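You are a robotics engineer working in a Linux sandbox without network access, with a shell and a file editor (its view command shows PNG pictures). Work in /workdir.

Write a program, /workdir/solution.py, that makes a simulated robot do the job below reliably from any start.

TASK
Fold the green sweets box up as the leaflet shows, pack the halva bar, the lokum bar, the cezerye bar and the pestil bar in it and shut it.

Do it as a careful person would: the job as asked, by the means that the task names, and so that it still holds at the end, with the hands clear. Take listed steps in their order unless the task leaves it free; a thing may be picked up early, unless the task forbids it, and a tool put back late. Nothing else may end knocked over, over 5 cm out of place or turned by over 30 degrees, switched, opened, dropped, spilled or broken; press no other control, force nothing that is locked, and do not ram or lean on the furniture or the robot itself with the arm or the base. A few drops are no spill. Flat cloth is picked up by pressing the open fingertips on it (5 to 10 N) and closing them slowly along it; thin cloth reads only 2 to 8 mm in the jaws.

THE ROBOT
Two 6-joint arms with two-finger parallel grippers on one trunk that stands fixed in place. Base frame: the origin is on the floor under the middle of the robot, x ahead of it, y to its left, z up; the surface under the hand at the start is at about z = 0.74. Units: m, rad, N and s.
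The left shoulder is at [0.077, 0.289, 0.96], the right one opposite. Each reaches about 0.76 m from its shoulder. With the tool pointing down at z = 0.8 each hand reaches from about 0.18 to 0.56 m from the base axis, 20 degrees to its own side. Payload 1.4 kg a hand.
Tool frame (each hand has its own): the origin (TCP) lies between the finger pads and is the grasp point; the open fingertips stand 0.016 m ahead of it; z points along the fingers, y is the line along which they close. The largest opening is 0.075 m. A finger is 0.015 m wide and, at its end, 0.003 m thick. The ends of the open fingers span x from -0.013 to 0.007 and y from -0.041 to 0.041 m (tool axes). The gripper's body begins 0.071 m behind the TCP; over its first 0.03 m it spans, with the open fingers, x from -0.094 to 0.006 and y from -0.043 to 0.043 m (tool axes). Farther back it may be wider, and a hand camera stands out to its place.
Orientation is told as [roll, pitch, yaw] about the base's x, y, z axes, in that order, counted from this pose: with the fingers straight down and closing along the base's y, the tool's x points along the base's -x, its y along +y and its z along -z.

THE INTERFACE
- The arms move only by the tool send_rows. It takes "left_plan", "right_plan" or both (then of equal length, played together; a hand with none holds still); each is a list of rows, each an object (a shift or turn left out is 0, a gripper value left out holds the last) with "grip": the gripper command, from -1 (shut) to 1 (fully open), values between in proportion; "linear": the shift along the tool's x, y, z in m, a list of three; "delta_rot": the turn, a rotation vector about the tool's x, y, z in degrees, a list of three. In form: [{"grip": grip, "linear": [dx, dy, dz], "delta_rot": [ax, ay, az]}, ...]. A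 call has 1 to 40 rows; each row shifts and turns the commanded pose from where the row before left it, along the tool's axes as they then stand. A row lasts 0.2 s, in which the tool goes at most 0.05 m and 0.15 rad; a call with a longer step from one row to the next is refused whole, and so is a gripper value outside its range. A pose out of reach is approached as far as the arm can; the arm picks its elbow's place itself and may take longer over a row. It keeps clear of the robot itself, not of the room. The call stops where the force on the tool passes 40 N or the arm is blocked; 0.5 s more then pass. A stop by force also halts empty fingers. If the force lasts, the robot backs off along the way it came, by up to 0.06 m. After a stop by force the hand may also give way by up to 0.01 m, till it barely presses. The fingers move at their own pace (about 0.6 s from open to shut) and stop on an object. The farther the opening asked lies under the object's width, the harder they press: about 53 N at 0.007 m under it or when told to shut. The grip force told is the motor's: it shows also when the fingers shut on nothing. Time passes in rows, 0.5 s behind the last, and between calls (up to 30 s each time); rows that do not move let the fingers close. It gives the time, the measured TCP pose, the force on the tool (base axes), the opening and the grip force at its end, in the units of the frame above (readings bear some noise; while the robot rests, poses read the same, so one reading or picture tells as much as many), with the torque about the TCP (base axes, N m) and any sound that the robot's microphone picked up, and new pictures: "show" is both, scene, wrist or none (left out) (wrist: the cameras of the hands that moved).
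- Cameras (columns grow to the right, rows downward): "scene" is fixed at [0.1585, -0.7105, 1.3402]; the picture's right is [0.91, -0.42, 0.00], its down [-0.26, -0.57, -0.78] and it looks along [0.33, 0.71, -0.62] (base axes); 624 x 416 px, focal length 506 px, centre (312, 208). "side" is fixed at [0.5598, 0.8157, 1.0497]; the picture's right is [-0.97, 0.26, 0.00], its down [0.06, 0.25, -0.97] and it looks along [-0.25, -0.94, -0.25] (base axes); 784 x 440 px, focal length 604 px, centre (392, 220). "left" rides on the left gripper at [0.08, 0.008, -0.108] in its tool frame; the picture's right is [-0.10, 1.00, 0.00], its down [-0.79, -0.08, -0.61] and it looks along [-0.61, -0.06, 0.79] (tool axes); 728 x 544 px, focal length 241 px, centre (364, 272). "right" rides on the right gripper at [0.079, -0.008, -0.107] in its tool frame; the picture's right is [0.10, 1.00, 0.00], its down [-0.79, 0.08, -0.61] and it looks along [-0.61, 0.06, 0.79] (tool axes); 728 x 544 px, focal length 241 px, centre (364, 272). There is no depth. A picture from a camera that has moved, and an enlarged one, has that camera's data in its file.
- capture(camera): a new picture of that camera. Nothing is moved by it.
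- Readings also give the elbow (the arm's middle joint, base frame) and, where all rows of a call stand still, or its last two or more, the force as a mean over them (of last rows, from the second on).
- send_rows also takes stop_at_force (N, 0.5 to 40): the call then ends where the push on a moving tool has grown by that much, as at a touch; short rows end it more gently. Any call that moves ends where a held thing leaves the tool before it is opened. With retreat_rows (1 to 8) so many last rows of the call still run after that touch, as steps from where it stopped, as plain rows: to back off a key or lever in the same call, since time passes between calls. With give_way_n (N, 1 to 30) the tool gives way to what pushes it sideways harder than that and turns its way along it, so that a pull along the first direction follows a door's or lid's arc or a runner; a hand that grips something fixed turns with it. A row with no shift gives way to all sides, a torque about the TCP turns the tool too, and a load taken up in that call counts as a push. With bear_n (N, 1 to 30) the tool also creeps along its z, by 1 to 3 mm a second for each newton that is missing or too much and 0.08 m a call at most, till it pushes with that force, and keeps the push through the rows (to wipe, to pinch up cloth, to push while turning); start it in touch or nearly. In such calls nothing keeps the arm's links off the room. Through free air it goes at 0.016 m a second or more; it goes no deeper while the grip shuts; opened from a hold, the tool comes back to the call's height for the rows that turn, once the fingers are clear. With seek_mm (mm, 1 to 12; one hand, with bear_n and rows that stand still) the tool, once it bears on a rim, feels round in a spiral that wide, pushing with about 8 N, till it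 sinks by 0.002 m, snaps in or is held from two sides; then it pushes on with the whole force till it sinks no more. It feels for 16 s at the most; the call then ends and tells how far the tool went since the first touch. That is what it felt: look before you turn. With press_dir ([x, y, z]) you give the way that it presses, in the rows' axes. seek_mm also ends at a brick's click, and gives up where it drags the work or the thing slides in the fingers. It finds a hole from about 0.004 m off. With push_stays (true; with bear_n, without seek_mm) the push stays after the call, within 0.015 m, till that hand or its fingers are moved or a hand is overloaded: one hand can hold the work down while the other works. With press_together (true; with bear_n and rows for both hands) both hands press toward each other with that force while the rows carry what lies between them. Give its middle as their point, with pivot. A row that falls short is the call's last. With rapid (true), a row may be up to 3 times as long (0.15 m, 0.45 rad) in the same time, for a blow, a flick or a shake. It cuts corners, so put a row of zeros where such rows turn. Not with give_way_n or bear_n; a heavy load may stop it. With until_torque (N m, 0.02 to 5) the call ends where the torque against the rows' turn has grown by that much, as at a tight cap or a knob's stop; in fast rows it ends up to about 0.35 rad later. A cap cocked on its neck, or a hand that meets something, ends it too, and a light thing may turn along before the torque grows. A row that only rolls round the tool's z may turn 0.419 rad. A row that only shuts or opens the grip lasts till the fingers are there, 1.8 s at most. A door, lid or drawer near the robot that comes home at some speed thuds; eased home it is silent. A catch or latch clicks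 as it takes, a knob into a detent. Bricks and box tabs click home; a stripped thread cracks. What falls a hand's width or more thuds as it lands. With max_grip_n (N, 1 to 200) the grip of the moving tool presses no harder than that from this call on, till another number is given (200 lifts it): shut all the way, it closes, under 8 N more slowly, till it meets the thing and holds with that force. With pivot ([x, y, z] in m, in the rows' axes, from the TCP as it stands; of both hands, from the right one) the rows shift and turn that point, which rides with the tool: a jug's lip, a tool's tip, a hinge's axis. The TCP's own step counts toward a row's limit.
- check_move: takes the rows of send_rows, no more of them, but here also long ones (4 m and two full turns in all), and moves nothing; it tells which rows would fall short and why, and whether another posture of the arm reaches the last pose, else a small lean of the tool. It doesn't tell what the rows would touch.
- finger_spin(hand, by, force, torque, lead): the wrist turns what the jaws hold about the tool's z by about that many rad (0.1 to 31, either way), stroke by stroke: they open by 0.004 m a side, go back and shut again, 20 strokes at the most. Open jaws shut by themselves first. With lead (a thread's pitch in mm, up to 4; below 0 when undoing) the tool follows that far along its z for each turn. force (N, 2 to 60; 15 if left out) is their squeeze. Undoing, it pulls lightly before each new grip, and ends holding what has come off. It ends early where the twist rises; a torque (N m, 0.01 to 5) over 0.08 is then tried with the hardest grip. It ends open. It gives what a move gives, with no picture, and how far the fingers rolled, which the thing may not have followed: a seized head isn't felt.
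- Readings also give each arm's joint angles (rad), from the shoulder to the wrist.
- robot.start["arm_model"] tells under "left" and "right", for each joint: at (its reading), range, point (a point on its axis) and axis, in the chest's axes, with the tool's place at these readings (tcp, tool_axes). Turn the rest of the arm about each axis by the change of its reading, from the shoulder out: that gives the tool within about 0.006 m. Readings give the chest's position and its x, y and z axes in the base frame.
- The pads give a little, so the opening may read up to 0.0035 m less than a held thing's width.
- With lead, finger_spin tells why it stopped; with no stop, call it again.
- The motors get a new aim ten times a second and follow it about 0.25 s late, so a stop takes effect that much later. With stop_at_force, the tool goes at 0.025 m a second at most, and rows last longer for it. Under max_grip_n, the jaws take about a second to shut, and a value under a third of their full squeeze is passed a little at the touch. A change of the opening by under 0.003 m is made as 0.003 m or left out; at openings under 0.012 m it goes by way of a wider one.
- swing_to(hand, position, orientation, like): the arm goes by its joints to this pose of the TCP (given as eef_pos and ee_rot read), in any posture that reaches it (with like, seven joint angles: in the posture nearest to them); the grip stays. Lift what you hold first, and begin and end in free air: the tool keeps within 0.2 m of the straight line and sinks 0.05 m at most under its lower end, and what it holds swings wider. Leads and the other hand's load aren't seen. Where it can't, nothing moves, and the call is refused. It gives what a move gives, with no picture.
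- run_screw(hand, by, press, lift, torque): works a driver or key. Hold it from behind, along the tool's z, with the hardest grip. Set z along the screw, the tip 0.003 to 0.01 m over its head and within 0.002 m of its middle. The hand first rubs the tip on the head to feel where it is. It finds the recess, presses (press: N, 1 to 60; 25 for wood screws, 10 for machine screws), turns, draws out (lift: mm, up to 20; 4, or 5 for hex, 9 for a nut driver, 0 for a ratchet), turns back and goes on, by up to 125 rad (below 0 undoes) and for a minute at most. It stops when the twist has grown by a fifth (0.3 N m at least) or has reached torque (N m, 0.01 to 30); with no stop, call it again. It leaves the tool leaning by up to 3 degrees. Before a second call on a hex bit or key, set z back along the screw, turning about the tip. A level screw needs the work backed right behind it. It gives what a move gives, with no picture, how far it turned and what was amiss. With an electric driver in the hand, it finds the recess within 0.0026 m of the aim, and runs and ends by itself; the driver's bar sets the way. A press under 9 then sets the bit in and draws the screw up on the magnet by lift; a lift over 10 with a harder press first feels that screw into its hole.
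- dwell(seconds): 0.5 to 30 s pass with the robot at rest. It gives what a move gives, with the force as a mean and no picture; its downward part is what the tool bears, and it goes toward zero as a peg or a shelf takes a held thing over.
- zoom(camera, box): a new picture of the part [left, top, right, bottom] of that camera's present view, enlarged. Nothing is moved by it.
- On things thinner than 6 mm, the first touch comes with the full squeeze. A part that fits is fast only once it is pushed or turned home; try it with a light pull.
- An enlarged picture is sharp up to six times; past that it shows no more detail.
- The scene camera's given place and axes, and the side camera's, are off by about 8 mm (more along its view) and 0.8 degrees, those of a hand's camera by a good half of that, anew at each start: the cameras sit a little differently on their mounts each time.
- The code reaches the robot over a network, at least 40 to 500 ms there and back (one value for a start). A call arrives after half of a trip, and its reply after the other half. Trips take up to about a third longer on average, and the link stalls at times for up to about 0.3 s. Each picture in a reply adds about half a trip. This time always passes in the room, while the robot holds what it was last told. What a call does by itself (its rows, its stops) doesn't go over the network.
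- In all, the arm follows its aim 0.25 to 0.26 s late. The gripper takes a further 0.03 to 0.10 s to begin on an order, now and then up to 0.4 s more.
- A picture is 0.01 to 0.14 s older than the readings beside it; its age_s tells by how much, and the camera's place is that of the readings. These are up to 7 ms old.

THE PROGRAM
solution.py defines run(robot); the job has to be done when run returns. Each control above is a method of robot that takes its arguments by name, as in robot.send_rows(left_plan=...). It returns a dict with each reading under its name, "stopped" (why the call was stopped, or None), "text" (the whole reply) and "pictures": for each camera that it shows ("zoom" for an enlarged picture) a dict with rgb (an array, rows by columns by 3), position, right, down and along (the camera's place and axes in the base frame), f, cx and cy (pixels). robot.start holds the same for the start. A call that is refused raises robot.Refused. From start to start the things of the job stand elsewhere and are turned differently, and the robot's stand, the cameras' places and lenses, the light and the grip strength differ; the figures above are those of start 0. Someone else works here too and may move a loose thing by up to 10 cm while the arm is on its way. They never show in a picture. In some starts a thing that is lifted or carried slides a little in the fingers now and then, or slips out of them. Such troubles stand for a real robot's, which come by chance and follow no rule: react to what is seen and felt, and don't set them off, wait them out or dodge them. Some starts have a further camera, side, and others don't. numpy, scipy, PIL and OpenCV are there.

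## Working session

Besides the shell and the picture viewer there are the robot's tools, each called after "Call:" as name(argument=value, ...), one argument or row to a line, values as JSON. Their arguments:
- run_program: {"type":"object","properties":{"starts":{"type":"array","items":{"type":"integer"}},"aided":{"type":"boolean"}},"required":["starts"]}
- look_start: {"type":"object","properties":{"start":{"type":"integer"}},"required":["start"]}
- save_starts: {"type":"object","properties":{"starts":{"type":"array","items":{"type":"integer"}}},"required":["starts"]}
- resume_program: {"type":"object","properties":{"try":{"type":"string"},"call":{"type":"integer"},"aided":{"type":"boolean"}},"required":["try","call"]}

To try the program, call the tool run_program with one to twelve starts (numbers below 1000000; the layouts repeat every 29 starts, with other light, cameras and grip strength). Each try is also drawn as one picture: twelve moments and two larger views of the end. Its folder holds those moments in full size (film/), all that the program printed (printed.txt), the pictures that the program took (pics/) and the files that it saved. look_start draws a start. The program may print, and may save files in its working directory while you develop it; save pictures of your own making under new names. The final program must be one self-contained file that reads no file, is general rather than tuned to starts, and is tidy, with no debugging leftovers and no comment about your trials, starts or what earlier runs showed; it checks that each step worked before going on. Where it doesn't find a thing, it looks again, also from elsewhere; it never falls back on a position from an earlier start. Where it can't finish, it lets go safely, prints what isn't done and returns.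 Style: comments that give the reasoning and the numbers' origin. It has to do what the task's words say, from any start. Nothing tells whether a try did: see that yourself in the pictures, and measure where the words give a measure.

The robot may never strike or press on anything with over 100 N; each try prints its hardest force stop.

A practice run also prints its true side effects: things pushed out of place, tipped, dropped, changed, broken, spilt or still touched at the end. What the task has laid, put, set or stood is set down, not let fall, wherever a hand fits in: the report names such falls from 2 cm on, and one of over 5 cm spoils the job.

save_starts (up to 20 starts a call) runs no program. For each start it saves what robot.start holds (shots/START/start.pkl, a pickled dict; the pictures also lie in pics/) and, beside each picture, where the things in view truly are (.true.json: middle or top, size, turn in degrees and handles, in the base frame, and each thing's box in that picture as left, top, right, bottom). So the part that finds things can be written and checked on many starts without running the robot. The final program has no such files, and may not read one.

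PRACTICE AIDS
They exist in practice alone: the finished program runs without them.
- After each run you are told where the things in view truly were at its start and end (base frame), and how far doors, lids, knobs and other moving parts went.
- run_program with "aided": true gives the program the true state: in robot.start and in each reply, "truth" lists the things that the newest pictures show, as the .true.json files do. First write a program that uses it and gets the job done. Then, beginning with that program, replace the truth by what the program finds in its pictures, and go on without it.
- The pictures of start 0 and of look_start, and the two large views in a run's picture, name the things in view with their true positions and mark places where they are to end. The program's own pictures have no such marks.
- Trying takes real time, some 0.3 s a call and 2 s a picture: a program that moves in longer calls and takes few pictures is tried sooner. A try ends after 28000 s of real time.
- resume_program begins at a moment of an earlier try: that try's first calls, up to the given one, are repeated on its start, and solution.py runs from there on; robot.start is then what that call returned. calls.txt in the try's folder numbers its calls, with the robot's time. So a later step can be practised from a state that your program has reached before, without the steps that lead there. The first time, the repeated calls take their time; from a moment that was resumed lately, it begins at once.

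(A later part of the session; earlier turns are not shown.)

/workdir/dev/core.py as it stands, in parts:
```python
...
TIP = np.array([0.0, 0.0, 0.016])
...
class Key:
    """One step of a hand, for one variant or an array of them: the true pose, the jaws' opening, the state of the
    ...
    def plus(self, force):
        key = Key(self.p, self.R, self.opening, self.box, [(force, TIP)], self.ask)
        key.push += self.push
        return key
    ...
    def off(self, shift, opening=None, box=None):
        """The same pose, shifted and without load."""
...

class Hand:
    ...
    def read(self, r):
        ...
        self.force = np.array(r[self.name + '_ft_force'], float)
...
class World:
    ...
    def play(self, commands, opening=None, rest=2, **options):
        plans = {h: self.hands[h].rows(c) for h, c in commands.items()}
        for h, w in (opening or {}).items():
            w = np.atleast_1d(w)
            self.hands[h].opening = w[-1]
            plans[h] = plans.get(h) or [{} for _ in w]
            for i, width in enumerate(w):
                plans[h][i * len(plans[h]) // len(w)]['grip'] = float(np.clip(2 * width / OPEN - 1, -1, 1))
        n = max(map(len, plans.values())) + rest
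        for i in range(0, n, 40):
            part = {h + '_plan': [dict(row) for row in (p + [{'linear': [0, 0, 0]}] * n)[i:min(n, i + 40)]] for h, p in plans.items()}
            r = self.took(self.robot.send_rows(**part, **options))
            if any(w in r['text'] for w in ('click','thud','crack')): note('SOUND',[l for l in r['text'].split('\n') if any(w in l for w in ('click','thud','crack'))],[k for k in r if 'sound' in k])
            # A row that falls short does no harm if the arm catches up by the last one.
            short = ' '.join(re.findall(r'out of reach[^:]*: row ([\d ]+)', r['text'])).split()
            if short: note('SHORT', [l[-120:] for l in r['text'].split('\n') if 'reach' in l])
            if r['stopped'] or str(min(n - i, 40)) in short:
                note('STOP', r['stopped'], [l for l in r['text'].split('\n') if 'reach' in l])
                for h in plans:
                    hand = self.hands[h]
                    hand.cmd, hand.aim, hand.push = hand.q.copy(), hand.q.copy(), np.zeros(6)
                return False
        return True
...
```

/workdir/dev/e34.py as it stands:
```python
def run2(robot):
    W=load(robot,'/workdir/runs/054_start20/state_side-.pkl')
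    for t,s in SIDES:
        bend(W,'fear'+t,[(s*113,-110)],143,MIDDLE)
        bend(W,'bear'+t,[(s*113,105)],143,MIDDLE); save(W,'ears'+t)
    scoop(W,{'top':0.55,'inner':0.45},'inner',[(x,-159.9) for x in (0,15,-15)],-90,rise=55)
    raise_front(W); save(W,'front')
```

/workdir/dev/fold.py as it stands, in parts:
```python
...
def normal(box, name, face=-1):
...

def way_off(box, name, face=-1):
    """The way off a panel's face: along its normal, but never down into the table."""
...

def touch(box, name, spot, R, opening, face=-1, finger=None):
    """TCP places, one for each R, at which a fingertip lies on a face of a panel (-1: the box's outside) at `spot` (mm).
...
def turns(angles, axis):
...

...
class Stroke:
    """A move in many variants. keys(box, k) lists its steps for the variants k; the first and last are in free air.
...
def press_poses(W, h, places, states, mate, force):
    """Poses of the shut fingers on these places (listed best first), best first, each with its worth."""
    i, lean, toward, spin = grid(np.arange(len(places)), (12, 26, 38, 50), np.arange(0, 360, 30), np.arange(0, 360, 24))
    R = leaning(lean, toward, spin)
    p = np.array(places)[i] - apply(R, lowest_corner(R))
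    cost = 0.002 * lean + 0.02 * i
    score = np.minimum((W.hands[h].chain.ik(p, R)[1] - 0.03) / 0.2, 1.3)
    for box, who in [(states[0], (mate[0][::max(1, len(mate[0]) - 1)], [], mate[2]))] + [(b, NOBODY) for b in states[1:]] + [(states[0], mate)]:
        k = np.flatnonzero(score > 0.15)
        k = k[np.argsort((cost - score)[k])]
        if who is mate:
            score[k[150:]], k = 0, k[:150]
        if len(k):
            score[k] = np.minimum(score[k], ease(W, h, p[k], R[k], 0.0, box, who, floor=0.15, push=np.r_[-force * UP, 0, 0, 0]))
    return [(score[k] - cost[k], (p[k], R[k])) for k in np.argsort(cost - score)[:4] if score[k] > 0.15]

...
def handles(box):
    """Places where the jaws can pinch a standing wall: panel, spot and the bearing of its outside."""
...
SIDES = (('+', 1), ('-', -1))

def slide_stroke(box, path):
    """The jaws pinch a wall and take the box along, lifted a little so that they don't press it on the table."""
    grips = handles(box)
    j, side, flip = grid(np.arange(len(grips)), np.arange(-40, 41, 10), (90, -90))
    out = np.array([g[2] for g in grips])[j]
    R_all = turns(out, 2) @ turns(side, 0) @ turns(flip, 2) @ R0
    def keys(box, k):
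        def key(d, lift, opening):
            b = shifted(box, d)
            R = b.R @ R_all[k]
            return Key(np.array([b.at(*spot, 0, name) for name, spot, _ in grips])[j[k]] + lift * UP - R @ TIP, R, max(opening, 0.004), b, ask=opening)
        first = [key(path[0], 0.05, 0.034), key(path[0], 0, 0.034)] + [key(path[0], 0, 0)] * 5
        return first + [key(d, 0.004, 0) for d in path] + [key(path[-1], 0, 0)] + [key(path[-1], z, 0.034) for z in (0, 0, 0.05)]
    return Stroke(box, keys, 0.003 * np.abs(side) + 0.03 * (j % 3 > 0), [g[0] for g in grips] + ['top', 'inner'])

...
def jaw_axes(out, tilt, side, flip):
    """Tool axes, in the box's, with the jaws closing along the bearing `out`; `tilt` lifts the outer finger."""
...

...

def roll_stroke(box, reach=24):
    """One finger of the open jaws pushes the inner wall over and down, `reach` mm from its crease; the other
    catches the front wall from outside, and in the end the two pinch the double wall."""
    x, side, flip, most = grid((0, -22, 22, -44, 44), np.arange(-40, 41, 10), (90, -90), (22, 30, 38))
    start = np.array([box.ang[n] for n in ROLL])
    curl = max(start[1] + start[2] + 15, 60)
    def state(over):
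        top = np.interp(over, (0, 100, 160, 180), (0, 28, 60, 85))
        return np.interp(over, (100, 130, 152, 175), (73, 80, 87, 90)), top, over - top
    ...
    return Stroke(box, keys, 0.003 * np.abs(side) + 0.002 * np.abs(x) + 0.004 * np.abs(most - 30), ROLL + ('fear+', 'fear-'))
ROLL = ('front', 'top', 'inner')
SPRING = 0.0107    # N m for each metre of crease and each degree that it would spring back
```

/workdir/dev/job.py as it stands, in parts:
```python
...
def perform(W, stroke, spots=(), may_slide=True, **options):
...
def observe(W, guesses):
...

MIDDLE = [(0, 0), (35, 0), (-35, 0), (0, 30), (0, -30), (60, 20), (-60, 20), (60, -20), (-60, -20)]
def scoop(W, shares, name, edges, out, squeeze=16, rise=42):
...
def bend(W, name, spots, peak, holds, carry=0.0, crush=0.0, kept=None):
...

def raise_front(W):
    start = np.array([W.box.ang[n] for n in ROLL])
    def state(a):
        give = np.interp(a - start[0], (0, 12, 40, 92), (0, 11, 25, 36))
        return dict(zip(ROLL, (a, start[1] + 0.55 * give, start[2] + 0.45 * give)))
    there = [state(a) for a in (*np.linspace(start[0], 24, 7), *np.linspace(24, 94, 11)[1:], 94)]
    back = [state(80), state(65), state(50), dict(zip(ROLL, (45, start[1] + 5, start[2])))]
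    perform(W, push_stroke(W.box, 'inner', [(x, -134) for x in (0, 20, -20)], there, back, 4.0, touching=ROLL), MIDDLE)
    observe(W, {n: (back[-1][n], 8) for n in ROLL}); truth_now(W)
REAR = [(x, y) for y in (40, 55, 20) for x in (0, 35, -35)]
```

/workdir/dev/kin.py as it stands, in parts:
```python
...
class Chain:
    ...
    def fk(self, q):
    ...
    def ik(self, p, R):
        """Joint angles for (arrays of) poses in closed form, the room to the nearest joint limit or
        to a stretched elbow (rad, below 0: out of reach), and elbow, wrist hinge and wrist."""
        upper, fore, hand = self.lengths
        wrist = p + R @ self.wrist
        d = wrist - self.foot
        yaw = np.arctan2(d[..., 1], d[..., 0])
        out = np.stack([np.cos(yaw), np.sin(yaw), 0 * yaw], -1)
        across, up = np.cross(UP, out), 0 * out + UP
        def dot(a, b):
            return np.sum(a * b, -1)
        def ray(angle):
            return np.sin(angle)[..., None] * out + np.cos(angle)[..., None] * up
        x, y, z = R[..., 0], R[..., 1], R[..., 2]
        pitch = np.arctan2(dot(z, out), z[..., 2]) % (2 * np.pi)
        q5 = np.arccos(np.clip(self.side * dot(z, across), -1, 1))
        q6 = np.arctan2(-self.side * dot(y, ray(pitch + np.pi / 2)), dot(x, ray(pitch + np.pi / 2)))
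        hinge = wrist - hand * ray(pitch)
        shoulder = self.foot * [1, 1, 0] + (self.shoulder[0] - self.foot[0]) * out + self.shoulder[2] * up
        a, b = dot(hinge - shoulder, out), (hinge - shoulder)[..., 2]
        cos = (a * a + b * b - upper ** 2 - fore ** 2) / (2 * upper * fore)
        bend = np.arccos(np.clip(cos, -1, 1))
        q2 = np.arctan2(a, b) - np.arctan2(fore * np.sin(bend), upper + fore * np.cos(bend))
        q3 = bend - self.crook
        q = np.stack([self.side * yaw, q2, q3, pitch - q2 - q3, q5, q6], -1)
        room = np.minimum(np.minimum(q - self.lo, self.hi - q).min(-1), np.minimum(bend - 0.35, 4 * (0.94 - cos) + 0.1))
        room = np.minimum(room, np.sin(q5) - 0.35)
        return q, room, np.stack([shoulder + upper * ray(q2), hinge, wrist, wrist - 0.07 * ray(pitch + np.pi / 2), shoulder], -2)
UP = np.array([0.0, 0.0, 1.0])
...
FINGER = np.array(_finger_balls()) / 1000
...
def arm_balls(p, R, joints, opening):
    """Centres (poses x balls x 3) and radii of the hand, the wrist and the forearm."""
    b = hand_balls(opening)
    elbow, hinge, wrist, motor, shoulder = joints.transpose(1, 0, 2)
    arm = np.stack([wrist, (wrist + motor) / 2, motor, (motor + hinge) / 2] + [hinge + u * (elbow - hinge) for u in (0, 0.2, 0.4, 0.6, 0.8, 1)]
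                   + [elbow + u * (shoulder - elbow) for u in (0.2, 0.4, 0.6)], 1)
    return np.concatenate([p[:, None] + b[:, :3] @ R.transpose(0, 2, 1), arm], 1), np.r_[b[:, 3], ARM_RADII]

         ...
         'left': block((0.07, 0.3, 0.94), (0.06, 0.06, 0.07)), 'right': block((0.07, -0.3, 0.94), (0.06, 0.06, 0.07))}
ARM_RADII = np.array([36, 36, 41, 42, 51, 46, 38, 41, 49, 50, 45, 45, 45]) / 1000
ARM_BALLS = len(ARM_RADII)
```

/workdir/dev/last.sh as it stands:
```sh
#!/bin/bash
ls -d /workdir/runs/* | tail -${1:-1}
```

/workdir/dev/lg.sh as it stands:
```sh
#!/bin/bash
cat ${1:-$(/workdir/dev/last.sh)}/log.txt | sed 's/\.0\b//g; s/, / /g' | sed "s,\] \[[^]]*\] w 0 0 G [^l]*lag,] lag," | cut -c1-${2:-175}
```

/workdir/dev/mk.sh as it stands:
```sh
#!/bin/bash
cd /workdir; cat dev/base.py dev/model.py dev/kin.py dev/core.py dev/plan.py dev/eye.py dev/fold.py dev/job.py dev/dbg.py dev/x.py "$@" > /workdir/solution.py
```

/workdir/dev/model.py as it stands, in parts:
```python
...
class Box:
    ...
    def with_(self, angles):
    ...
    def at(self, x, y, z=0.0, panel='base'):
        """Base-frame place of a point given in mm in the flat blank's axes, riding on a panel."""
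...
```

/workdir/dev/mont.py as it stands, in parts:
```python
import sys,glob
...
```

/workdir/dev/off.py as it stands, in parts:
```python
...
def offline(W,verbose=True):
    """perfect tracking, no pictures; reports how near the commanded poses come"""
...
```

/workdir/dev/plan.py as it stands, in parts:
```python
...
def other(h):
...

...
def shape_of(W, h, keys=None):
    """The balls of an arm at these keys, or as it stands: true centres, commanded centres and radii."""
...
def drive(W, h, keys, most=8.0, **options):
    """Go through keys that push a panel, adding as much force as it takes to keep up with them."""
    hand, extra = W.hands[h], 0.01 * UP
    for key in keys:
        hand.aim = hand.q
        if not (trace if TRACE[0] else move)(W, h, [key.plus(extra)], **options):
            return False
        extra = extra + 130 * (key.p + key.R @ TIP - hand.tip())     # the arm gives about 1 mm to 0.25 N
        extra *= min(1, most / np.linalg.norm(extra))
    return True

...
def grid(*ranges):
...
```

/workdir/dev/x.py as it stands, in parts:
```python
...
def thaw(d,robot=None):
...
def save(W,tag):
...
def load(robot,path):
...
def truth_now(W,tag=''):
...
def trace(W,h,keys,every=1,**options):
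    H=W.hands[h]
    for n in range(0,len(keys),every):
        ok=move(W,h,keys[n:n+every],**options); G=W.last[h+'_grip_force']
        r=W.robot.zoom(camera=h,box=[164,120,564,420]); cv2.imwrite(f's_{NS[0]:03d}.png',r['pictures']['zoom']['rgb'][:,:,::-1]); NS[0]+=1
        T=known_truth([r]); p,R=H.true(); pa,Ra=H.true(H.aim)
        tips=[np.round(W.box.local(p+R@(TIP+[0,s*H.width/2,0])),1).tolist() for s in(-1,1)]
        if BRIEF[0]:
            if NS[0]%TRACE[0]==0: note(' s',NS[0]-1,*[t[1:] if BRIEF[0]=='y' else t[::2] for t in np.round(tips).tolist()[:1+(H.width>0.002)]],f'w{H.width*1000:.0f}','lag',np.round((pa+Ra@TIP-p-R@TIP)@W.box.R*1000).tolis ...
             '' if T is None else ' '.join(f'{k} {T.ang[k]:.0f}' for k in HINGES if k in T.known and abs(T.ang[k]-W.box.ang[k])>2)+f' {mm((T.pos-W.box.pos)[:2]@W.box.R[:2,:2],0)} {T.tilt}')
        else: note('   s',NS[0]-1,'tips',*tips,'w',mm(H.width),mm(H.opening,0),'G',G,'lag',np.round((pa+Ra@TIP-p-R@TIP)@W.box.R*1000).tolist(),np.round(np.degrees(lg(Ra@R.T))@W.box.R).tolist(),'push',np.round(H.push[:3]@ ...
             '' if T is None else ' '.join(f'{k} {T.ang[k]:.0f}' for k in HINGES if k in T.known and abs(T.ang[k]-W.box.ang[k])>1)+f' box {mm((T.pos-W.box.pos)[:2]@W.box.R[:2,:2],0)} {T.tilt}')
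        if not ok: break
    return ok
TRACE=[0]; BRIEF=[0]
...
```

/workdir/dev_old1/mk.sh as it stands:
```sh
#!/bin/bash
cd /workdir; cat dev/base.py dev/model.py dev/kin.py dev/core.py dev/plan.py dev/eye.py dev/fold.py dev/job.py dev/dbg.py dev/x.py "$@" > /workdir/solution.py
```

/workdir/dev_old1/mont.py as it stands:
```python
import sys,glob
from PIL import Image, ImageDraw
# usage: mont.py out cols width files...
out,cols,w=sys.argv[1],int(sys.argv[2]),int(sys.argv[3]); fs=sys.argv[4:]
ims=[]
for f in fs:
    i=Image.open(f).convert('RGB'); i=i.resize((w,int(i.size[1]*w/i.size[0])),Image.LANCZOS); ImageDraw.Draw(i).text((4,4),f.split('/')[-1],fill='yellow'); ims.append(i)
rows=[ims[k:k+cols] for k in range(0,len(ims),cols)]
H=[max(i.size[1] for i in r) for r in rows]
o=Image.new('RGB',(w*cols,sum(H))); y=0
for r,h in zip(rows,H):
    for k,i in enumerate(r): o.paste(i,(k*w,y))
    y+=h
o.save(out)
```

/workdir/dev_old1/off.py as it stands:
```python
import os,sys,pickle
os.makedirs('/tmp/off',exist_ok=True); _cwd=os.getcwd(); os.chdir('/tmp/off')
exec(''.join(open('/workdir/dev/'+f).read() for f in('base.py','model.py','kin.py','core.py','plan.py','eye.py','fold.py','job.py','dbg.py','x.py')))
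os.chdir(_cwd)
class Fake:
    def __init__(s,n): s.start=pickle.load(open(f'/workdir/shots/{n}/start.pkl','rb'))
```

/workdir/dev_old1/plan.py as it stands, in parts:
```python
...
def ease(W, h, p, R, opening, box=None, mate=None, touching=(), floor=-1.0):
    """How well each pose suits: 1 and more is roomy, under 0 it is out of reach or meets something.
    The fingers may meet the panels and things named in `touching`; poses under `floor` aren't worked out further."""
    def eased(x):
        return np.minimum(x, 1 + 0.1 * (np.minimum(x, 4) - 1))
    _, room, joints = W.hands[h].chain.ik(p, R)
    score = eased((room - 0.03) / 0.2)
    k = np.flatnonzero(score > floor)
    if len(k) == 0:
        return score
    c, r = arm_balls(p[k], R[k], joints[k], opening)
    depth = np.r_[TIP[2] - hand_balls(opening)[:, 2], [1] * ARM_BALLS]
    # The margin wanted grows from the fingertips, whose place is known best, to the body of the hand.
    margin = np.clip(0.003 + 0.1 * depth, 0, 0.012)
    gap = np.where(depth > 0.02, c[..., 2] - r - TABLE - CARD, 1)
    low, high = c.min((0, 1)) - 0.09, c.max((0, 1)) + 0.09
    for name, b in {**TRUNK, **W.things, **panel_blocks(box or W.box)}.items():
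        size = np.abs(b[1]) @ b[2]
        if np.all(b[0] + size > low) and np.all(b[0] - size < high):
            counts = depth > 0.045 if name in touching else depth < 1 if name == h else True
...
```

```bash
cd /workdir; ls runs/057_start20/look*; grep -n "^look" runs/057_start20/log.txt | tail -4 | cut -c1-150; cat > /tmp/t.py <<'E'
exec(open('/workdir/dev/off.py').read())
nf=len(FINGER)*2
names=['fin']*nf+['palm']*12+['body']*4+['knob']+['stalk']*4+['cam']+['wrist','w2','motor','m2','hinge','f1','f2','f3','f4','elbow','u1','u2','u3']
for f in sorted(glob.glob('/workdir/runs/057_start20/look_*.pkl'))[-3:]:
    W=thaw(pickle.load(open(f,'rb'))[0])
    A,B=shape_of(W,'left'),shape_of(W,'right'); r=A[2]
    for a in (0,1):
      for b in (0,1):
        D=np.linalg.norm(A[a][0][:,None]-B[b][0][None],axis=2)-r[:,None]-r
        o=np.argsort(D.ravel())[:3]
        print(f[-8:],a,b,[(names[k],names[l],round(D[k,l]*1000)) for k,l in zip(*np.unravel_index(o,D.shape))])
E
python3 /tmp/t.py
```

```text
runs/057_start20/look_0192.pkl
runs/057_start20/look_0205.pkl
runs/057_start20/look_0212.pkl
runs/057_start20/look_0215.pkl
runs/057_start20/look_0248.pkl
runs/057_start20/look_0260.pkl
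runs/057_start20/look_0263.pkl
runs/057_start20/look_0296.pkl
9:look 248 left right scene side (626, 759) off [3.0, 2.0, 3.0] 0 side+ 83/80
14:look 260 left (69, 92) off [1.0, 2.0, 3.0] 1 
15:look 263 right (146, 182) off [3.0, 3.0, 3.0] 0 
20:look 296 left right scene side (152, 762) off [4.0, 8.0, 2.0] 6 side+ 80/84 bear+ 68/48
0260.pkl 0 0 [('f1', 'f4', 29), ('hinge', 'u1', 30), ('hinge', 'f4', 31)]
0260.pkl 0 1 [('hinge', 'u1', 23), ('f1', 'f4', 24), ('hinge', 'f4', 24)]
0260.pkl 1 0 [('f1', 'f4', 28), ('hinge', 'f4', 33), ('f1', 'elbow', 34)]
0260.pkl 1 1 [('f1', 'f4', 22), ('hinge', 'f4', 25), ('f1', 'elbow', 27)]
0263.pkl 0 0 [('f1', 'f4', 43), ('f1', 'elbow', 47), ('hinge', 'u1', 48)]
0263.pkl 0 1 [('f1', 'f4', 37), ('f1', 'elbow', 41), ('hinge', 'u1', 41)]
0263.pkl 1 0 [('f2', 'f4', 73), ('f1', 'f4', 73), ('f1', 'u1', 77)]
0263.pkl 1 1 [('f1', 'f4', 67), ('f2', 'f4', 68), ('f1', 'u1', 71)]
0296.pkl 0 0 [('f1', 'f3', 64), ('f2', 'f3', 66), ('f1', 'f4', 68)]
0296.pkl 0 1 [('f3', 'f2', 47), ('f3', 'f3', 50), ('f3', 'f1', 52)]
0296.pkl 1 0 [('f3', 'f3', 81), ('f3', 'f2', 84), ('f2', 'f3', 85)]
0296.pkl 1 1 [('f4', 'f1', 52), ('f4', 'f2', 53), ('f3', 'f1', 56)]
```

```bash
cd /workdir; ls runs/057_start20/film | tr '\n' ' '; python3 dev/mont.py /tmp/m.png 2 640 $(ls runs/057_start20/film/* | tail -4 | head -2)
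```

```text
00_36s.png 01_61s.png 02_85s.png 03_103s.png 04_131s.png 05_154s.png 06_207s.png 07_244s.png 08_308s.png 09_344s.png 10_418s.png 11_434s.png 
```

View /tmp/m.png

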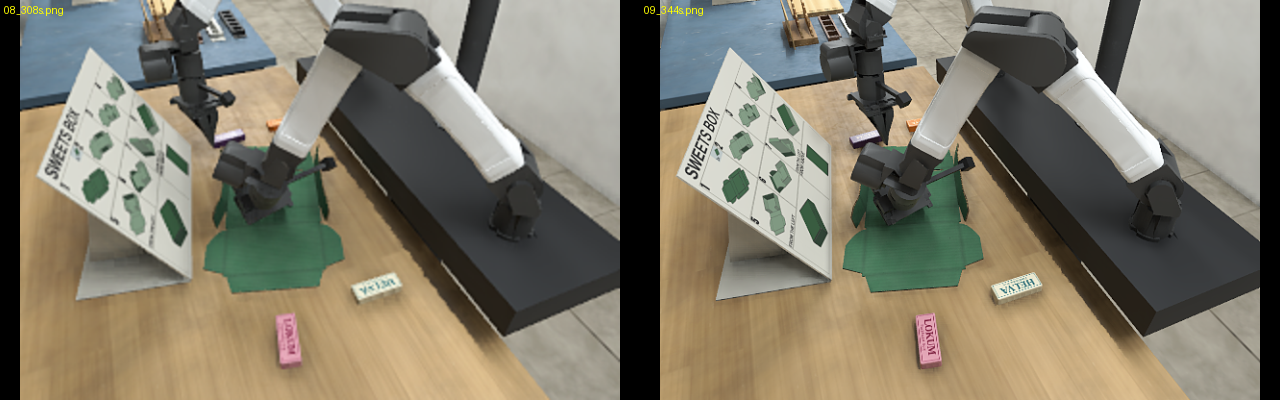

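```bash
cd /workdir/dev; python3 - <<'E'
s=open('kin.py').read()
s=s.replace("wrist - 0.07 * ray(pitch + np.pi / 2), shoulder], -2)","wrist - 0.07 * ray(pitch + np.pi / 2), shoulder,\n                                  hinge - 0.19 * ray(q2 + q3)], -2)")
s=s.replace("elbow, hinge, wrist, motor, shoulder = joints","elbow, hinge, wrist, motor, shoulder, kink = joints")
s=s.replace("[hinge + u * (elbow - hinge) for u in (0, 0.2, 0.4, 0.6, 0.8, 1)]\n                   + [elbow + u * (shoulder - elbow) for u in (0.2, 0.4, 0.6)]",
 "[hinge + u * (kink - hinge) for u in (0, 0.25, 0.5, 0.75, 1)]\n                   + [(kink + elbow) / 2] + [elbow + u * (shoulder - elbow) for u in (0, 0.2, 0.4, 0.6)]")
s=s.replace("[36, 36, 41, 42, 51, 46, 38, 41, 49, 50, 45, 45, 45]","[36, 36, 41, 42, 51, 46, 46, 50, 54, 58, 58, 52, 50, 50]")
open('kin.py','w').write(s)
E
cat > /tmp/t.py <<'E'
exec(open('/workdir/dev/off.py').read())
import collections
nf=len(FINGER)*2
names=['fin']*nf+['palm']*12+['body']*4+['knob']+['stalk']*4+['cam']+['wrist','w2','motor','m2','hinge','f1','f2','f3','kink','k2','elbow','u1','u2','u3']
res=collections.defaultdict(list)
def balls(h,q):
    H=W.hands[h]; P,Q=H.chain.fk(q); return arm_balls(P,Q,H.chain.ik(P,Q)[2],0.0)
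for run in ('055','056'):
  data,d=pickle.load(open(f'/workdir/runs/{run}_start20/probe3.pkl','rb')); W=thaw(d)
  for h,way,qg,t in data:
    m=re.search(r'\(row (\d+): ([^;]*);',t)
    if not m: continue
    i=int(m.group(1))-1
    a,r=balls(h,way[i:i+1]); b,_=balls(other(h),qg[None])
    D=np.linalg.norm(a[0][:,None]-b[0][None],axis=2)-r[:,None]-r
    k,l=np.unravel_index(D.argmin(),D.shape)
    res[tuple(sorted((names[k],names[l])))].append(round(D.min()*1000))
for k,v in sorted(res.items(),key=lambda kv:-max(kv[1])):
    if max(v)>-3 or {'kink','k2','elbow','f2','f3'}&set(k): print(k,sorted(v)[::-1][:4],len(v))
for f in sorted(glob.glob('/workdir/runs/057_start20/look_*.pkl'))[-3:]:
    W=thaw(pickle.load(open(f,'rb'))[0])
    A,B=shape_of(W,'left'),shape_of(W,'right'); r=A[2]
    for a,b in ((0,1),(1,1)):
        D=np.linalg.norm(A[a][0][:,None]-B[b][0][None],axis=2)-r[:,None]-r
        o=np.argsort(D.ravel())[:2]
        print(f[-8:],a,b,[(names[k],names[l],round(D[k,l]*1000)) for k,l in zip(*np.unravel_index(o,D.shape))])
E
python3 /tmp/t.py
```

```text
('m2', 'palm') [2, -1, -4, -4] 12
('fin', 'motor') [2, -1, -3, -4] 20
('hinge', 'palm') [1, -2, -4, -5] 28
('motor', 'palm') [-1, -5, -7, -8] 39
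('fin', 'hinge') [-1, -1, -2, -2] 21
('f1', 'motor') [-2, -3, -4, -12] 13
('f1', 'k2') [-3, -9, -10] 3
('f2', 'm2') [-4, -10] 2
('f1', 'f3') [-5, -10, -11, -13] 8
('hinge', 'k2') [-6, -6, -6, -6] 11
('f3', 'hinge') [-8, -12, -16, -21] 5
('elbow', 'hinge') [-8] 1
('f1', 'f2') [-9, -11, -13] 3
('f2', 'motor') [-10, -10, -20] 3
('f2', 'f3') [-11, -12, -14, -18] 4
('f2', 'hinge') [-14, -18, -19, -21] 4
0260.pkl 0 1 [('f1', 'elbow', 7), ('f2', 'elbow', 11)]
0260.pkl 1 1 [('f1', 'elbow', 8), ('f2', 'elbow', 8)]
0263.pkl 0 1 [('f2', 'elbow', 16), ('f1', 'elbow', 22)]
0263.pkl 1 1 [('f3', 'elbow', 28), ('f3', 'k2', 33)]
0296.pkl 0 1 [('kink', 'f3', 10), ('kink', 'f2', 16)]
0296.pkl 1 1 [('kink', 'f2', 14), ('kink', 'f3', 17)]
```

```bash
cd /workdir/dev; python3 - <<'E'
s=open('kin.py').read()
s=s.replace("54, 58, 58, 52, 50, 50]","54, 58, 62, 54, 50, 50]")
open('kin.py','w').write(s)
s=open('fold.py').read()
s=s.replace("""    score = np.minimum((W.hands[h].chain.ik(p, R)[1] - 0.03) / 0.2, 1.3)
    for box""","""    _, room, joints = W.hands[h].chain.ik(p, R)
    score = np.minimum((room - 0.03) / 0.2, 1.3)
    if len(mate[0]):
        # Crossed arms lock each other in: each wrist has to keep to its own side of the other.
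        apart = (joints[:, 1, 1, None] - mate[0][:, 4 - ARM_BALLS, 1]) * (1 if h == 'left' else -1)
        score = np.minimum(score, 0.4 + apart.min(1) / 0.1)
    for box""")
open('fold.py','w').write(s)
E
cat > /tmp/t.py <<'E'
exec(open('/workdir/dev/off.py').read())
W=offline(thaw(pickle.load(open('/workdir/runs/054_start20/state_side-.pkl','rb'))[0]))
t0=time.time()
for t,s in SIDES:
    bend(W,'fear'+t,[(s*113,-110)],143,MIDDLE)
    bend(W,'bear'+t,[(s*113,105)],143,MIDDLE); print(W.stat,time.time()-t0)
scoop(W,{'top':0.55,'inner':0.45},'inner',[(x,-159.9) for x in (0,15,-15)],-90,rise=55)
raise_front(W); print(W.stat,time.time()-t0)
E
python3 /tmp/t.py | grep -v now; ./mk.sh dev/e34.py
```

```text
BEND fear+ -17.9 143
SLIDE 0.31 [-0.038  0.002 -9.489]
READY right 63 1.21
READY right 853 0.96
BEND bear+ -18.3 143
READY left 2488 0.67
{'calls': 93, 'rows': 347, 'looks': 17, 'arm': np.float64(0.015498204334817127), 'trunk': np.float64(0.015579614492143196)} 18.701948165893555
BEND fear- -8.8 143
READY right 683 0.82
BEND bear- -8.9 143
READY left 1691 1.05
{'calls': 166, 'rows': 601, 'looks': 29, 'arm': np.float64(0.008011477147692982), 'trunk': np.float64(0.01108524597045778)} 29.012417554855347
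SCOOP inner
SLIDE 0.14 [ 0.004 -0.005 27.326]
READY right 63 1.2
READY right 16 0.96
SCOOP inner
READY right 16 0.96
READY right 442 0.82
{'calls': 229, 'rows': 916, 'looks': 50, 'arm': np.float64(0.008011477147692982), 'trunk': np.float64(0.01108524597045778)} 38.10684323310852
```

Call:
resume_program(
  try="054_start20",
  call=186,
  aided=true,
)

```text
start 20: the program ran to its end; ended at 600 s after 277 calls; force stops 0; side effects: gb box is still touched; picture: runs/058_start20/film.png
truly, at the start (base frame, m): green sweets box middle [0.354, -0.071, 0.741], turned 0.0 degrees; halva bar middle [0.273, 0.258, 0.749], turned -1.0 degrees; green sweets box inside top [0.354, -0.069, 0.743], turned 0.0 degrees; lokum bar middle [0.446, 0.293, 0.749], turned 77.0 degrees; cezerye bar middle [0.25, -0.302, 0.749], turned -4.0 degrees; pestil bar middle [0.401, -0.289, 0.749], turned -174.0 degrees; green sweets box inner wall middle [0.354, -0.212, 0.741], turned to 0.0 degrees (shut 90.0, open 0.0); green sweets box wall top middle [0.354, -0.186, 0.741], turned to -0.0 degrees (shut 90.0, open 0.0); green sweets box front wall middle [0.354, -0.16, 0.741], turned to -0.0 degrees (shut 90.0, open 0.0); green sweets box left front ear middle [0.235, -0.163, 0.741], turned to -0.0 degrees (shut 90.0, open 0.0); green sweets box left lid wing middle [0.245, 0.105, 0.741], turned to 0.0 degrees (shut 90.0, open 0.0); green sweets box left back ear middle [0.235, 0.018, 0.741], turned to 0.0 degrees (shut 90.0, open 0.0); green sweets box lid middle [0.354, 0.102, 0.741], turned to -0.0 degrees (shut 90.0, open 0.0); green sweets box back wall middle [0.354, 0.018, 0.741], turned to -0.0 degrees (shut 90.0, open 0.0); green sweets box right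 front ear middle [0.473, -0.163, 0.741], turned to -0.0 degrees (shut 90.0, open 0.0); green sweets box left side middle [0.235, -0.071, 0.741], turned to 0.0 degrees (shut 90.0, open 0.0)
truly, at the end (base frame, m): green sweets box middle [0.353, -0.076, 0.741], turned -17.0 degrees; halva bar middle [0.273, 0.258, 0.749], turned -1.0 degrees; green sweets box inside top [0.354, -0.074, 0.743], turned -17.0 degrees; lokum bar middle [0.446, 0.293, 0.749], turned 77.0 degrees; cezerye bar middle [0.25, -0.302, 0.749], turned -4.0 degrees; pestil bar middle [0.401, -0.289, 0.749], turned -174.0 degrees; green sweets box inner wall middle [0.321, -0.179, 0.799], turned to 3.5 degrees (shut 90.0, open 0.0); green sweets box back wall middle [0.38, 0.009, 0.741], turned to 0.0 degrees (shut 90.0, open 0.0); green sweets box wall top middle [0.323, -0.173, 0.774], turned to 33.2 degrees (shut 90.0, open 0.0); green sweets box left back ear middle [0.298, 0.012, 0.77], turned to 79.9 degrees (shut 90.0, open 0.0); green sweets box right back ear middle [0.447, -0.035, 0.769], turned to 80.3 degrees (shut 90.0, open 0.0); green sweets box left side middle [0.255, -0.045, 0.763], turned to 72.6 degrees (shut 90.0, open 0.0); green sweets box front wall middle [0.328, -0.156, 0.756], turned to 40.4 degrees (shut 90.0, open 0.0); green sweets box right side middle [0.45, -0.106, 0.764], turned to 76.2 degrees (shut 90.0, open 0.0); green sweets box left front ear middle [0.26, -0.118, 0.771], turned to 79.0 degrees (shut 90.0, open 0.0); green sweets box right front ear middle [0.404, -0.164, 0.77], turned to 78.4 degrees (shut 90.0, open 0.0)
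truly, parts that move: green sweets box inner wall turns from 90 (shut) to 0 (open) degrees: 0 at the start, 0 to 14.3 on the way, 3.5 at the end; green sweets box wall top turns from 90 (shut) to 0 (open) degrees: -0 at the start, -0 to 62.3 on the way, 33.2 at the end; green sweets box front wall turns from 90 (shut) to 0 (open) degrees: -0 at the start, -0 to 80.6 on the way, 40.4 at the end; green sweets box left front ear turns from 90 (shut) to 0 (open) degrees: -0 at the start, -8.8 to 142.1 on the way, 79 at the end; green sweets box left lid wing turns from 90 (shut) to 0 (open) degrees: 0 at the start, 0 to 0 on the way, 0 at the end; green sweets box left back ear turns from 90 (shut) to 0 (open) degrees: 0 at the start, -8.9 to 147.8 on the way, 79.9 at the end; green sweets box lid turns from 90 (shut) to 0 (open) degrees: -0 at the start, -0 to 0.1 on the way, 0 at the end; green sweets box back wall turns from 90 (shut) to 0 (open) degrees: -0 at the start, -0 to 0.4 on the way, 0 at the end
```

```bash
cd /workdir; dev/lg.sh | grep -v '^look\|  now'
```

```text
BEND fear+ -17.9 143
SLIDE 0.31 [-0.038  0.002 -9.489]
READY right 63 1.21
READY right 853 0.96
TRUE  254 side+ 80.6 fear+ 78.4 bear+ -17.6 side- 78.6 bear- -8.9 [353 -72] -17 0
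BEND bear+ -18.3 143
READY left 2016 0.86
TRUE  303 side+ 76 fear+ 78.4 bear+ 80.4 side- 78.5 fear- -8.8 [354 -72] -17 0
SAVE ears+ call 303 t 401.7
BEND fear- -8.9 143
READY right 683 0.8
TRUE  350 side+ 76 fear+ 78.4 bear+ 80.4 side- 73 fear- 79 bear- -8.8 [355 -73] -17 0
BEND bear- -9.3 143
READY left 1751 0.96
TRUE  396 side+ 76 fear+ 78.4 bear+ 80.4 side- 72.2 bear- 80 [354 -72] -17 0
SAVE ears- call 396 t 513.3
SCOOP inner
READY right 54 0.58
SCOOP inner
READY right 54 0.59
READY right 1165 0.85
TRUE  463 front 40.4 top 33.2 inner 3.5 side+ 76.2 fear+ 78.4 bear+ 80.3 side- 72.6 fear- 79 bear- 79.9 [353 -76] -17 0
SAVE front call 463 t 599.2
```

```bash
cd /workdir/dev; python3 - <<'E'
s=open('fold.py').read()
s=s.replace("def slide_stroke(box, path):","def slide_stroke(box, path, only=None):")
s=s.replace("    grips = handles(box)\n","    grips = [g for g in handles(box) if only in (None, g[0])]\n")
open('fold.py','w').write(s)
s=open('job.py').read()
s=s.replace("def raise_front(W):",'''def straighten(W, name):
    """A crease keeps some degrees of the way it was last moved, so a side that was pushed outward is pinched upright once more."""
    perform(W, slide_stroke(W.box, np.zeros((1, 3)), name), max_grip_n=10)
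    observe(W, {name: (W.box.ang[name] + 4, 4)}); truth_now(W)

def raise_front(W):''')
open('job.py','w').write(s)
E
cat > e35.py <<'E'
def run2(robot):
    W=load(robot,'/workdir/runs/058_start20/state_front.pkl')
    for t,s in SIDES: straighten(W,'side'+t)
    save(W,'straight'); TRACE[0]=2; BRIEF[0]='y'
    perform(W,roll_stroke(W.box),REAR,max_grip_n=25)
    observe(W,{n:(88,8) for n in ROLL}); truth_now(W); save(W,'rolled')
E
./mk.sh dev/e35.py
```

```text
(no output)
```

Call:
resume_program(
  try="058_start20",
  call=463,
  aided=true,
)

```text
start 20: the program ran to its end; ended at 698 s after 116 calls; force stops 0; side effects: gb box is still touched; picture: runs/059_start20/film.png
truly, at the start (base frame, m): green sweets box middle [0.354, -0.071, 0.741], turned 0.0 degrees; halva bar middle [0.273, 0.258, 0.749], turned -1.0 degrees; green sweets box inside top [0.354, -0.069, 0.743], turned 0.0 degrees; lokum bar middle [0.446, 0.293, 0.749], turned 77.0 degrees; cezerye bar middle [0.25, -0.302, 0.749], turned -4.0 degrees; pestil bar middle [0.401, -0.289, 0.749], turned -174.0 degrees; green sweets box inner wall middle [0.354, -0.212, 0.741], turned to 0.0 degrees (shut 90.0, open 0.0); green sweets box wall top middle [0.354, -0.186, 0.741], turned to -0.0 degrees (shut 90.0, open 0.0); green sweets box front wall middle [0.354, -0.16, 0.741], turned to -0.0 degrees (shut 90.0, open 0.0); green sweets box left front ear middle [0.235, -0.163, 0.741], turned to -0.0 degrees (shut 90.0, open 0.0); green sweets box left lid wing middle [0.245, 0.105, 0.741], turned to 0.0 degrees (shut 90.0, open 0.0); green sweets box left back ear middle [0.235, 0.018, 0.741], turned to 0.0 degrees (shut 90.0, open 0.0); green sweets box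 lid middle [0.354, 0.102, 0.741], turned to -0.0 degrees (shut 90.0, open 0.0); green sweets box back wall middle [0.354, 0.018, 0.741], turned to -0.0 degrees (shut 90.0, open 0.0); green sweets box right front ear middle [0.473, -0.163, 0.741], turned to -0.0 degrees (shut 90.0, open 0.0); green sweets box left side middle [0.235, -0.071, 0.741], turned to 0.0 degrees (shut 90.0, open 0.0)
truly, at the end (base frame, m): green sweets box middle [0.354, -0.077, 0.741], turned -18.0 degrees; halva bar middle [0.273, 0.258, 0.749], turned -1.0 degrees; green sweets box inside top [0.355, -0.076, 0.743], turned -18.0 degrees; lokum bar middle [0.446, 0.293, 0.749], turned 77.0 degrees; cezerye bar middle [0.25, -0.302, 0.749], turned -4.0 degrees; pestil bar middle [0.401, -0.289, 0.749], turned -174.0 degrees; green sweets box inner wall middle [0.331, -0.15, 0.797], turned to 37.2 degrees (shut 90.0, open 0.0); green sweets box back wall middle [0.382, 0.008, 0.742], turned to 0.0 degrees (shut 90.0, open 0.0); green sweets box wall top middle [0.325, -0.167, 0.78], turned to 53.7 degrees (shut 90.0, open 0.0); green sweets box front wall middle [0.329, -0.154, 0.759], turned to 50.9 degrees (shut 90.0, open 0.0); green sweets box left back ear middle [0.303, 0.01, 0.768], turned to 79.7 degrees (shut 90.0, open 0.0); green sweets box right back ear middle [0.445, -0.036, 0.766], turned to 80.1 degrees (shut 90.0, open 0.0); green sweets box right front ear middle [0.401, -0.163, 0.767], turned to 82.4 degrees (shut 90.0, open 0.0); green sweets box left front ear middle [0.263, -0.12, 0.769], turned to 79.1 degrees (shut 90.0, open 0.0); green sweets box left side middle [0.258, -0.046, 0.764], turned to 79.1 degrees (shut 90.0, open 0.0); green sweets box right side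 middle [0.448, -0.108, 0.764], turned to 84.0 degrees (shut 90.0, open 0.0)
truly, parts that move: green sweets box inner wall turns from 90 (shut) to 0 (open) degrees: 0 at the start, 0 to 67.3 on the way, 37.2 at the end; green sweets box wall top turns from 90 (shut) to 0 (open) degrees: -0 at the start, -0 to 95 on the way, 53.7 at the end; green sweets box front wall turns from 90 (shut) to 0 (open) degrees: -0 at the start, -0 to 88.6 on the way, 50.9 at the end; green sweets box left front ear turns from 90 (shut) to 0 (open) degrees: -0 at the start, -8.8 to 142.1 on the way, 79.1 at the end; green sweets box left lid wing turns from 90 (shut) to 0 (open) degrees: 0 at the start, 0 to 0 on the way, 0 at the end; green sweets box left back ear turns from 90 (shut) to 0 (open) degrees: 0 at the start, -8.9 to 147.8 on the way, 79.7 at the end; green sweets box lid turns from 90 (shut) to 0 (open) degrees: -0 at the start, -0 to 0.1 on the way, 0 at the end; green sweets box back wall turns from 90 (shut) to 0 (open) degrees: -0 at the start, -0.1 to 0.4 on the way, 0 at the end
```

```bash
cd /workdir; dev/lg.sh | grep -v '^look\|  now'
```

```text
READY right 10 1.18
TRUE  485 front 38.9 top 33.2 inner 3.5 side+ 84.2 fear+ 79.1 bear+ 80.3 fear- 78.9 bear- 79.8 [358 -77] -18 0
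READY right 7 1.18
TRUE  503 front 37.3 top 33.1 inner 3.4 fear+ 78.4 bear+ 80.1 side- 79.2 fear- 79.1 bear- 79.8 [354 -75] -18 0
SAVE straight call 503 t 641.3
READY right 28 1.03
 s 1 [-149 42] [-124 57] w30 lag [1 0 -0] P [0 0 0]  [-3 -2] 0
 s 3 [-134 45] [-109 60] w30 lag [-0 -0 1] P [0 0 0] front 46 side+ 82 [-3 -2] 0
 s 5 [-120 51] [-92 67] w32 lag [-2 1 0] P [0 1 0] front 59 top 35 side+ 80 fear+ 82 [-3 -2] 0
 s 7 [-105 53] [-74 71] w35 lag [1 1 -0] P [-0 1 -0] front 70 top 41 side+ 80 fear+ 85 fear- 84 [-3 -2] 0
 s 9 [-94 49] [-62 68] w38 lag [0 -0 -2] P [-0 1 -1] front 77 top 49 inner 6 side+ 79 fear+ 86 side- 76 fear- 86 [-3 -2] 0
 s 11 [-89 42] [-54 63] w42 lag [0 -3 -3] P [-0 1 -2] front 80 top 57 inner 9 side+ 80 fear+ 88 fear- 91 [-3 -2] 0
 s 13 [-84 39] [-50 58] w39 lag [-1 -4 -6] P [-0 -1 -3] front 82 top 62 inner 11 side+ 80 fear+ 92 fear- 96 [-3 -2] 0
 s 15 [-76 38] [-46 52] w34 lag [-0 -4 -7] P [-1 -2 -5] front 84 top 73 inner 12 fear+ 98 side- 83 fear- 104 [-3 -2] 0
 s 17 [-76 34] [-50 42] w26 lag [0 3 -6] P [-1 -3 -6] front 81 top 91 inner 19 side+ 90 fear+ 89 side- 91 fear- 95 [-3 -2] 0
 s 19 [-73 34] [-53 38] w20 lag [-0 3 -9] P [-1 -3 -7] front 84 top 76 inner 56 side+ 90 fear+ 89 side- 91 fear- 89 [-3 -2] 0
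STOP stopped in row 3 (right hand): the held thing left the tool; the commanded pose is now the measured one []
 s 21 [-69 24] [-53 25] w16 lag [1 -2 -3] P [0 0 -6] front 89 top 94 inner 66 side+ 90 fear+ 90 side- 90 fear- 90 [-3 -2] 0
 s 23 [-69 25] [-53 25] w16 lag [1 -2 -3] P [0 0 -6] front 89 top 93 inner 66 side+ 90 fear+ 90 side- 90 fear- 90 [-3 -2] 0
 s 25 [-69 25] [-53 25] w16 lag [0 -2 -3] P [0 0 -6] front 89 top 93 inner 67 side+ 90 fear+ 90 side- 90 fear- 90 [-3 -2] 0
 s 27 [-69 25] [-53 25] w16 lag [1 -3 -4] P [0 0 0] front 89 top 93 inner 67 side+ 90 fear+ 90 side- 89 fear- 90 [-3 -2] 0
 s 29 [-80 63] [-50 63] w30 lag [2 2 3] P [0 0 0] front 51 top 54 inner 37 fear+ 82 [-3 -4] 0
TRUE  579 front 50.9 top 53.7 inner 37.2 side+ 84 fear+ 82.4 bear+ 80.1 side- 79.1 fear- 79.1 bear- 79.7 [354 -77] -18 0
SAVE rolled call 579 t 696.8
```

```bash
cd /workdir/dev; python3 - <<'E'
s=open('fold.py').read()
i=s.index('def roll_stroke'); j=s.index("ROLL = (")
s=s[:i]+'''def roll_stroke(box, reach=30):
    """One finger of the open jaws pushes the inner wall over and down, `reach` mm from its crease; the other
    catches the front wall from outside, and in the end the two pinch the double wall. The tabs have to slide over the
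    floor for that, and would jam if the pad rubbed downward: so the jaws then close along a line that rises."""
    x, side, flip, most = grid((0, -22, 22, -44, 44), np.arange(-40, 41, 10), (90, -90), (22, 30, 38))
    start = np.array([box.ang[n] for n in ROLL])
    curl = max(start[1] + start[2] + 15, 60)
    def state(over):
        top = max(start[1], np.interp(over, (0, 100, 150, 180), (0, 58, 82, 86)))
        return np.interp(over, (60, 100, 130, 152), (76, 84, 88, 90)), top, over - top
    path = [*np.linspace(start, state(curl), 7)] + [state(a) for a in np.linspace(curl, 150, 12)[1:]]
    def keys(box, k):
        def key(angles, tilt, down=0.0):
            b, over = box.with_(dict(zip(ROLL, angles))), angles[1] + angles[2]
            R = box.R @ turns(tilt + 0 * side[k], 0) @ jaw_axes(90, 0, side[k], flip[k])
            lead = np.sign(R[..., 1] @ box.R[:, 1])
            p = np.zeros((len(k), 3))
            for n in np.unique(x[k]):
                m = x[k] == n
                p[m] = touch(b, 'inner', (n, -118.3 - reach), R[m], 0.0, finger=lead[m])[0]
            # The other finger comes down well outside the front wall and only then closes in on it, with its tip or its pad.
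            along, outward = R[..., 1] * lead[:, None], normal(b, 'front')
            to_brim = b.at(0, -111.5, -1.5, 'front') - p - R @ TIP
            gap = max((to_brim @ outward / -(along @ outward)).max(), -np.sum(to_brim * along, 1).min()) + np.interp(over, (95, 130), (0.012, 0))
            w = gap if over > 90 else np.clip(gap, 0.03, 0.05)
            if down:
                return Key(p - along * w / 2, R, w, b, [(-down * UP, TIP)], ask=0.0)
            out = Key(p - along * w / 2, R, w, b, [(-normal(b, 'inner') * over / 70, TIP)])
            out.into = -normal(b, 'inner')
            return out
        out = [key(a, np.interp(a[1] + a[2], (100, 150), (1, 0)) * (most[k] + 10) - 10) for a in path]
        pinch = [key(state(a), t, 4.0) for a, t in ((160, -10), (170, -10), (180, -10), (180, -10), (180, -10), (180, -6), (180, -3), (180, 0), (180, 0), (180, 0))]
        first, last = out[0], pinch[-1]
        away = way_off(first.box, 'inner')
        return ([first.off(0.009 * away - 0.03 * first.R[..., 2]), first.off(0.007 * away)] + out + pinch
                + [last.off(0, 0.013), last.off(0, 0.013), last, last, last, last, last.off(0, 0.013), last.off(0, 0.03), last.off(-0.05 * last.R[..., 2], 0.03)])
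    return Stroke(box, keys, 0.003 * np.abs(side) + 0.002 * np.abs(x) + 0.004 * np.abs(most - 30), ROLL + ('fear+', 'fear-'))
'''+s[j:]
open('fold.py','w').write(s)
s=open('plan.py').read()
s=s.replace("""        if not (trace if TRACE[0] else move)(W, h, [key.plus(extra)], **options):
            return False
""","""        if not (trace if TRACE[0] else move)(W, h, [key.plus(extra)], **options) and not W.slipped:
            return False
""")
open('plan.py','w').write(s)
s=open('core.py').read()
s=s.replace("            # A row that falls short does","            self.slipped = 'left the tool' in (r['stopped'] or '')\n            # A row that falls short does")
open('core.py','w').write(s)
s=open('x.py').read()
s=s.replace("if not ok: break","if not ok and not W.slipped: break")
open('x.py','w').write(s)
E
cat > e36.py <<'E'
def run2(robot):
    W=load(robot,'/workdir/runs/059_start20/state_straight.pkl'); TRACE[0]=2; BRIEF[0]='y'
    perform(W,roll_stroke(W.box),REAR,max_grip_n=25)
    observe(W,{n:(88,8) for n in ROLL}); truth_now(W); save(W,'rolled')
E
./mk.sh dev/e36.py
```

```text
(no output)
```

Call:
resume_program(
  try="059_start20",
  call=503,
  aided=true,
)

```text
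start 20: the program ran to its end; ended at 709 s after 94 calls; force stops 0; side effects: gb box is still touched; picture: runs/060_start20/film.png
truly, at the start (base frame, m): green sweets box middle [0.354, -0.071, 0.741], turned 0.0 degrees; halva bar middle [0.273, 0.258, 0.749], turned -1.0 degrees; green sweets box inside top [0.354, -0.069, 0.743], turned 0.0 degrees; lokum bar middle [0.446, 0.293, 0.749], turned 77.0 degrees; cezerye bar middle [0.25, -0.302, 0.749], turned -4.0 degrees; pestil bar middle [0.401, -0.289, 0.749], turned -174.0 degrees; green sweets box inner wall middle [0.354, -0.212, 0.741], turned to 0.0 degrees (shut 90.0, open 0.0); green sweets box wall top middle [0.354, -0.186, 0.741], turned to -0.0 degrees (shut 90.0, open 0.0); green sweets box front wall middle [0.354, -0.16, 0.741], turned to -0.0 degrees (shut 90.0, open 0.0); green sweets box left front ear middle [0.235, -0.163, 0.741], turned to -0.0 degrees (shut 90.0, open 0.0); green sweets box left lid wing middle [0.245, 0.105, 0.741], turned to 0.0 degrees (shut 90.0, open 0.0); green sweets box left back ear middle [0.235, 0.018, 0.741], turned to 0.0 degrees (shut 90.0, open 0.0); green sweets box lid middle [0.354, 0.102, 0.741], turned to -0.0 degrees (shut 90.0, open 0.0); green sweets box back wall middle [0.354, 0.018, 0.741], turned to -0.0 degrees (shut 90.0, open 0.0); green sweets box right front ear middle [0.473, -0.163, 0.741], turned to -0.0 degrees (shut 90.0, open 0.0); green sweets box left side middle [0.235, -0.071, 0.741], turned to 0.0 degrees (shut 90.0, open 0.0)
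truly, at the end (base frame, m): green sweets box middle [0.353, -0.081, 0.742], turned -19.0 degrees; halva bar middle [0.273, 0.258, 0.749], turned -1.0 degrees; green sweets box inside top [0.353, -0.08, 0.743], turned -19.0 degrees; lokum bar middle [0.446, 0.293, 0.749], turned 77.0 degrees; cezerye bar middle [0.25, -0.302, 0.749], turned -4.0 degrees; pestil bar middle [0.401, -0.289, 0.749], turned -174.0 degrees; green sweets box inner wall middle [0.329, -0.15, 0.794], turned to 44.0 degrees (shut 90.0, open 0.0); green sweets box back wall middle [0.381, 0.004, 0.741], turned to -0.0 degrees (shut 90.0, open 0.0); green sweets box wall top middle [0.323, -0.17, 0.78], turned to 56.3 degrees (shut 90.0, open 0.0); green sweets box front wall middle [0.327, -0.158, 0.759], turned to 51.9 degrees (shut 90.0, open 0.0); green sweets box left back ear middle [0.302, 0.007, 0.768], turned to 79.7 degrees (shut 90.0, open 0.0); green sweets box right back ear middle [0.444, -0.04, 0.766], turned to 80.1 degrees (shut 90.0, open 0.0); green sweets box right front ear middle [0.398, -0.167, 0.767], turned to 82.7 degrees (shut 90.0, open 0.0); green sweets box left front ear middle [0.261, -0.123, 0.769], turned to 79.1 degrees (shut 90.0, open 0.0); green sweets box lid middle [0.408, 0.083, 0.742], turned to 0.0 degrees (shut 90.0, open 0.0); green sweets box left side middle [0.257, -0.049, 0.764], turned to 79.1 degrees (shut 90.0, open 0.0)
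truly, parts that move: green sweets box inner wall turns from 90 (shut) to 0 (open) degrees: 0 at the start, 0 to 76.5 on the way, 44 at the end; green sweets box wall top turns from 90 (shut) to 0 (open) degrees: -0 at the start, -0 to 98.1 on the way, 56.3 at the end; green sweets box front wall turns from 90 (shut) to 0 (open) degrees: -0 at the start, -0 to 91.3 on the way, 51.9 at the end; green sweets box left front ear turns from 90 (shut) to 0 (open) degrees: -0 at the start, -0 to 107.6 on the way, 79.1 at the end; green sweets box left lid wing turns from 90 (shut) to 0 (open) degrees: 0 at the start, 0 to 0 on the way, 0 at the end; green sweets box left back ear turns from 90 (shut) to 0 (open) degrees: 0 at the start, 0 to 79.9 on the way, 79.7 at the end; green sweets box lid turns from 90 (shut) to 0 (open) degrees: -0 at the start, -0.1 to -0 on the way, 0 at the end; green sweets box back wall turns from 90 (shut) to 0 (open) degrees: -0 at the start, -0.1 to 1.1 on the way, -0 at the end
```

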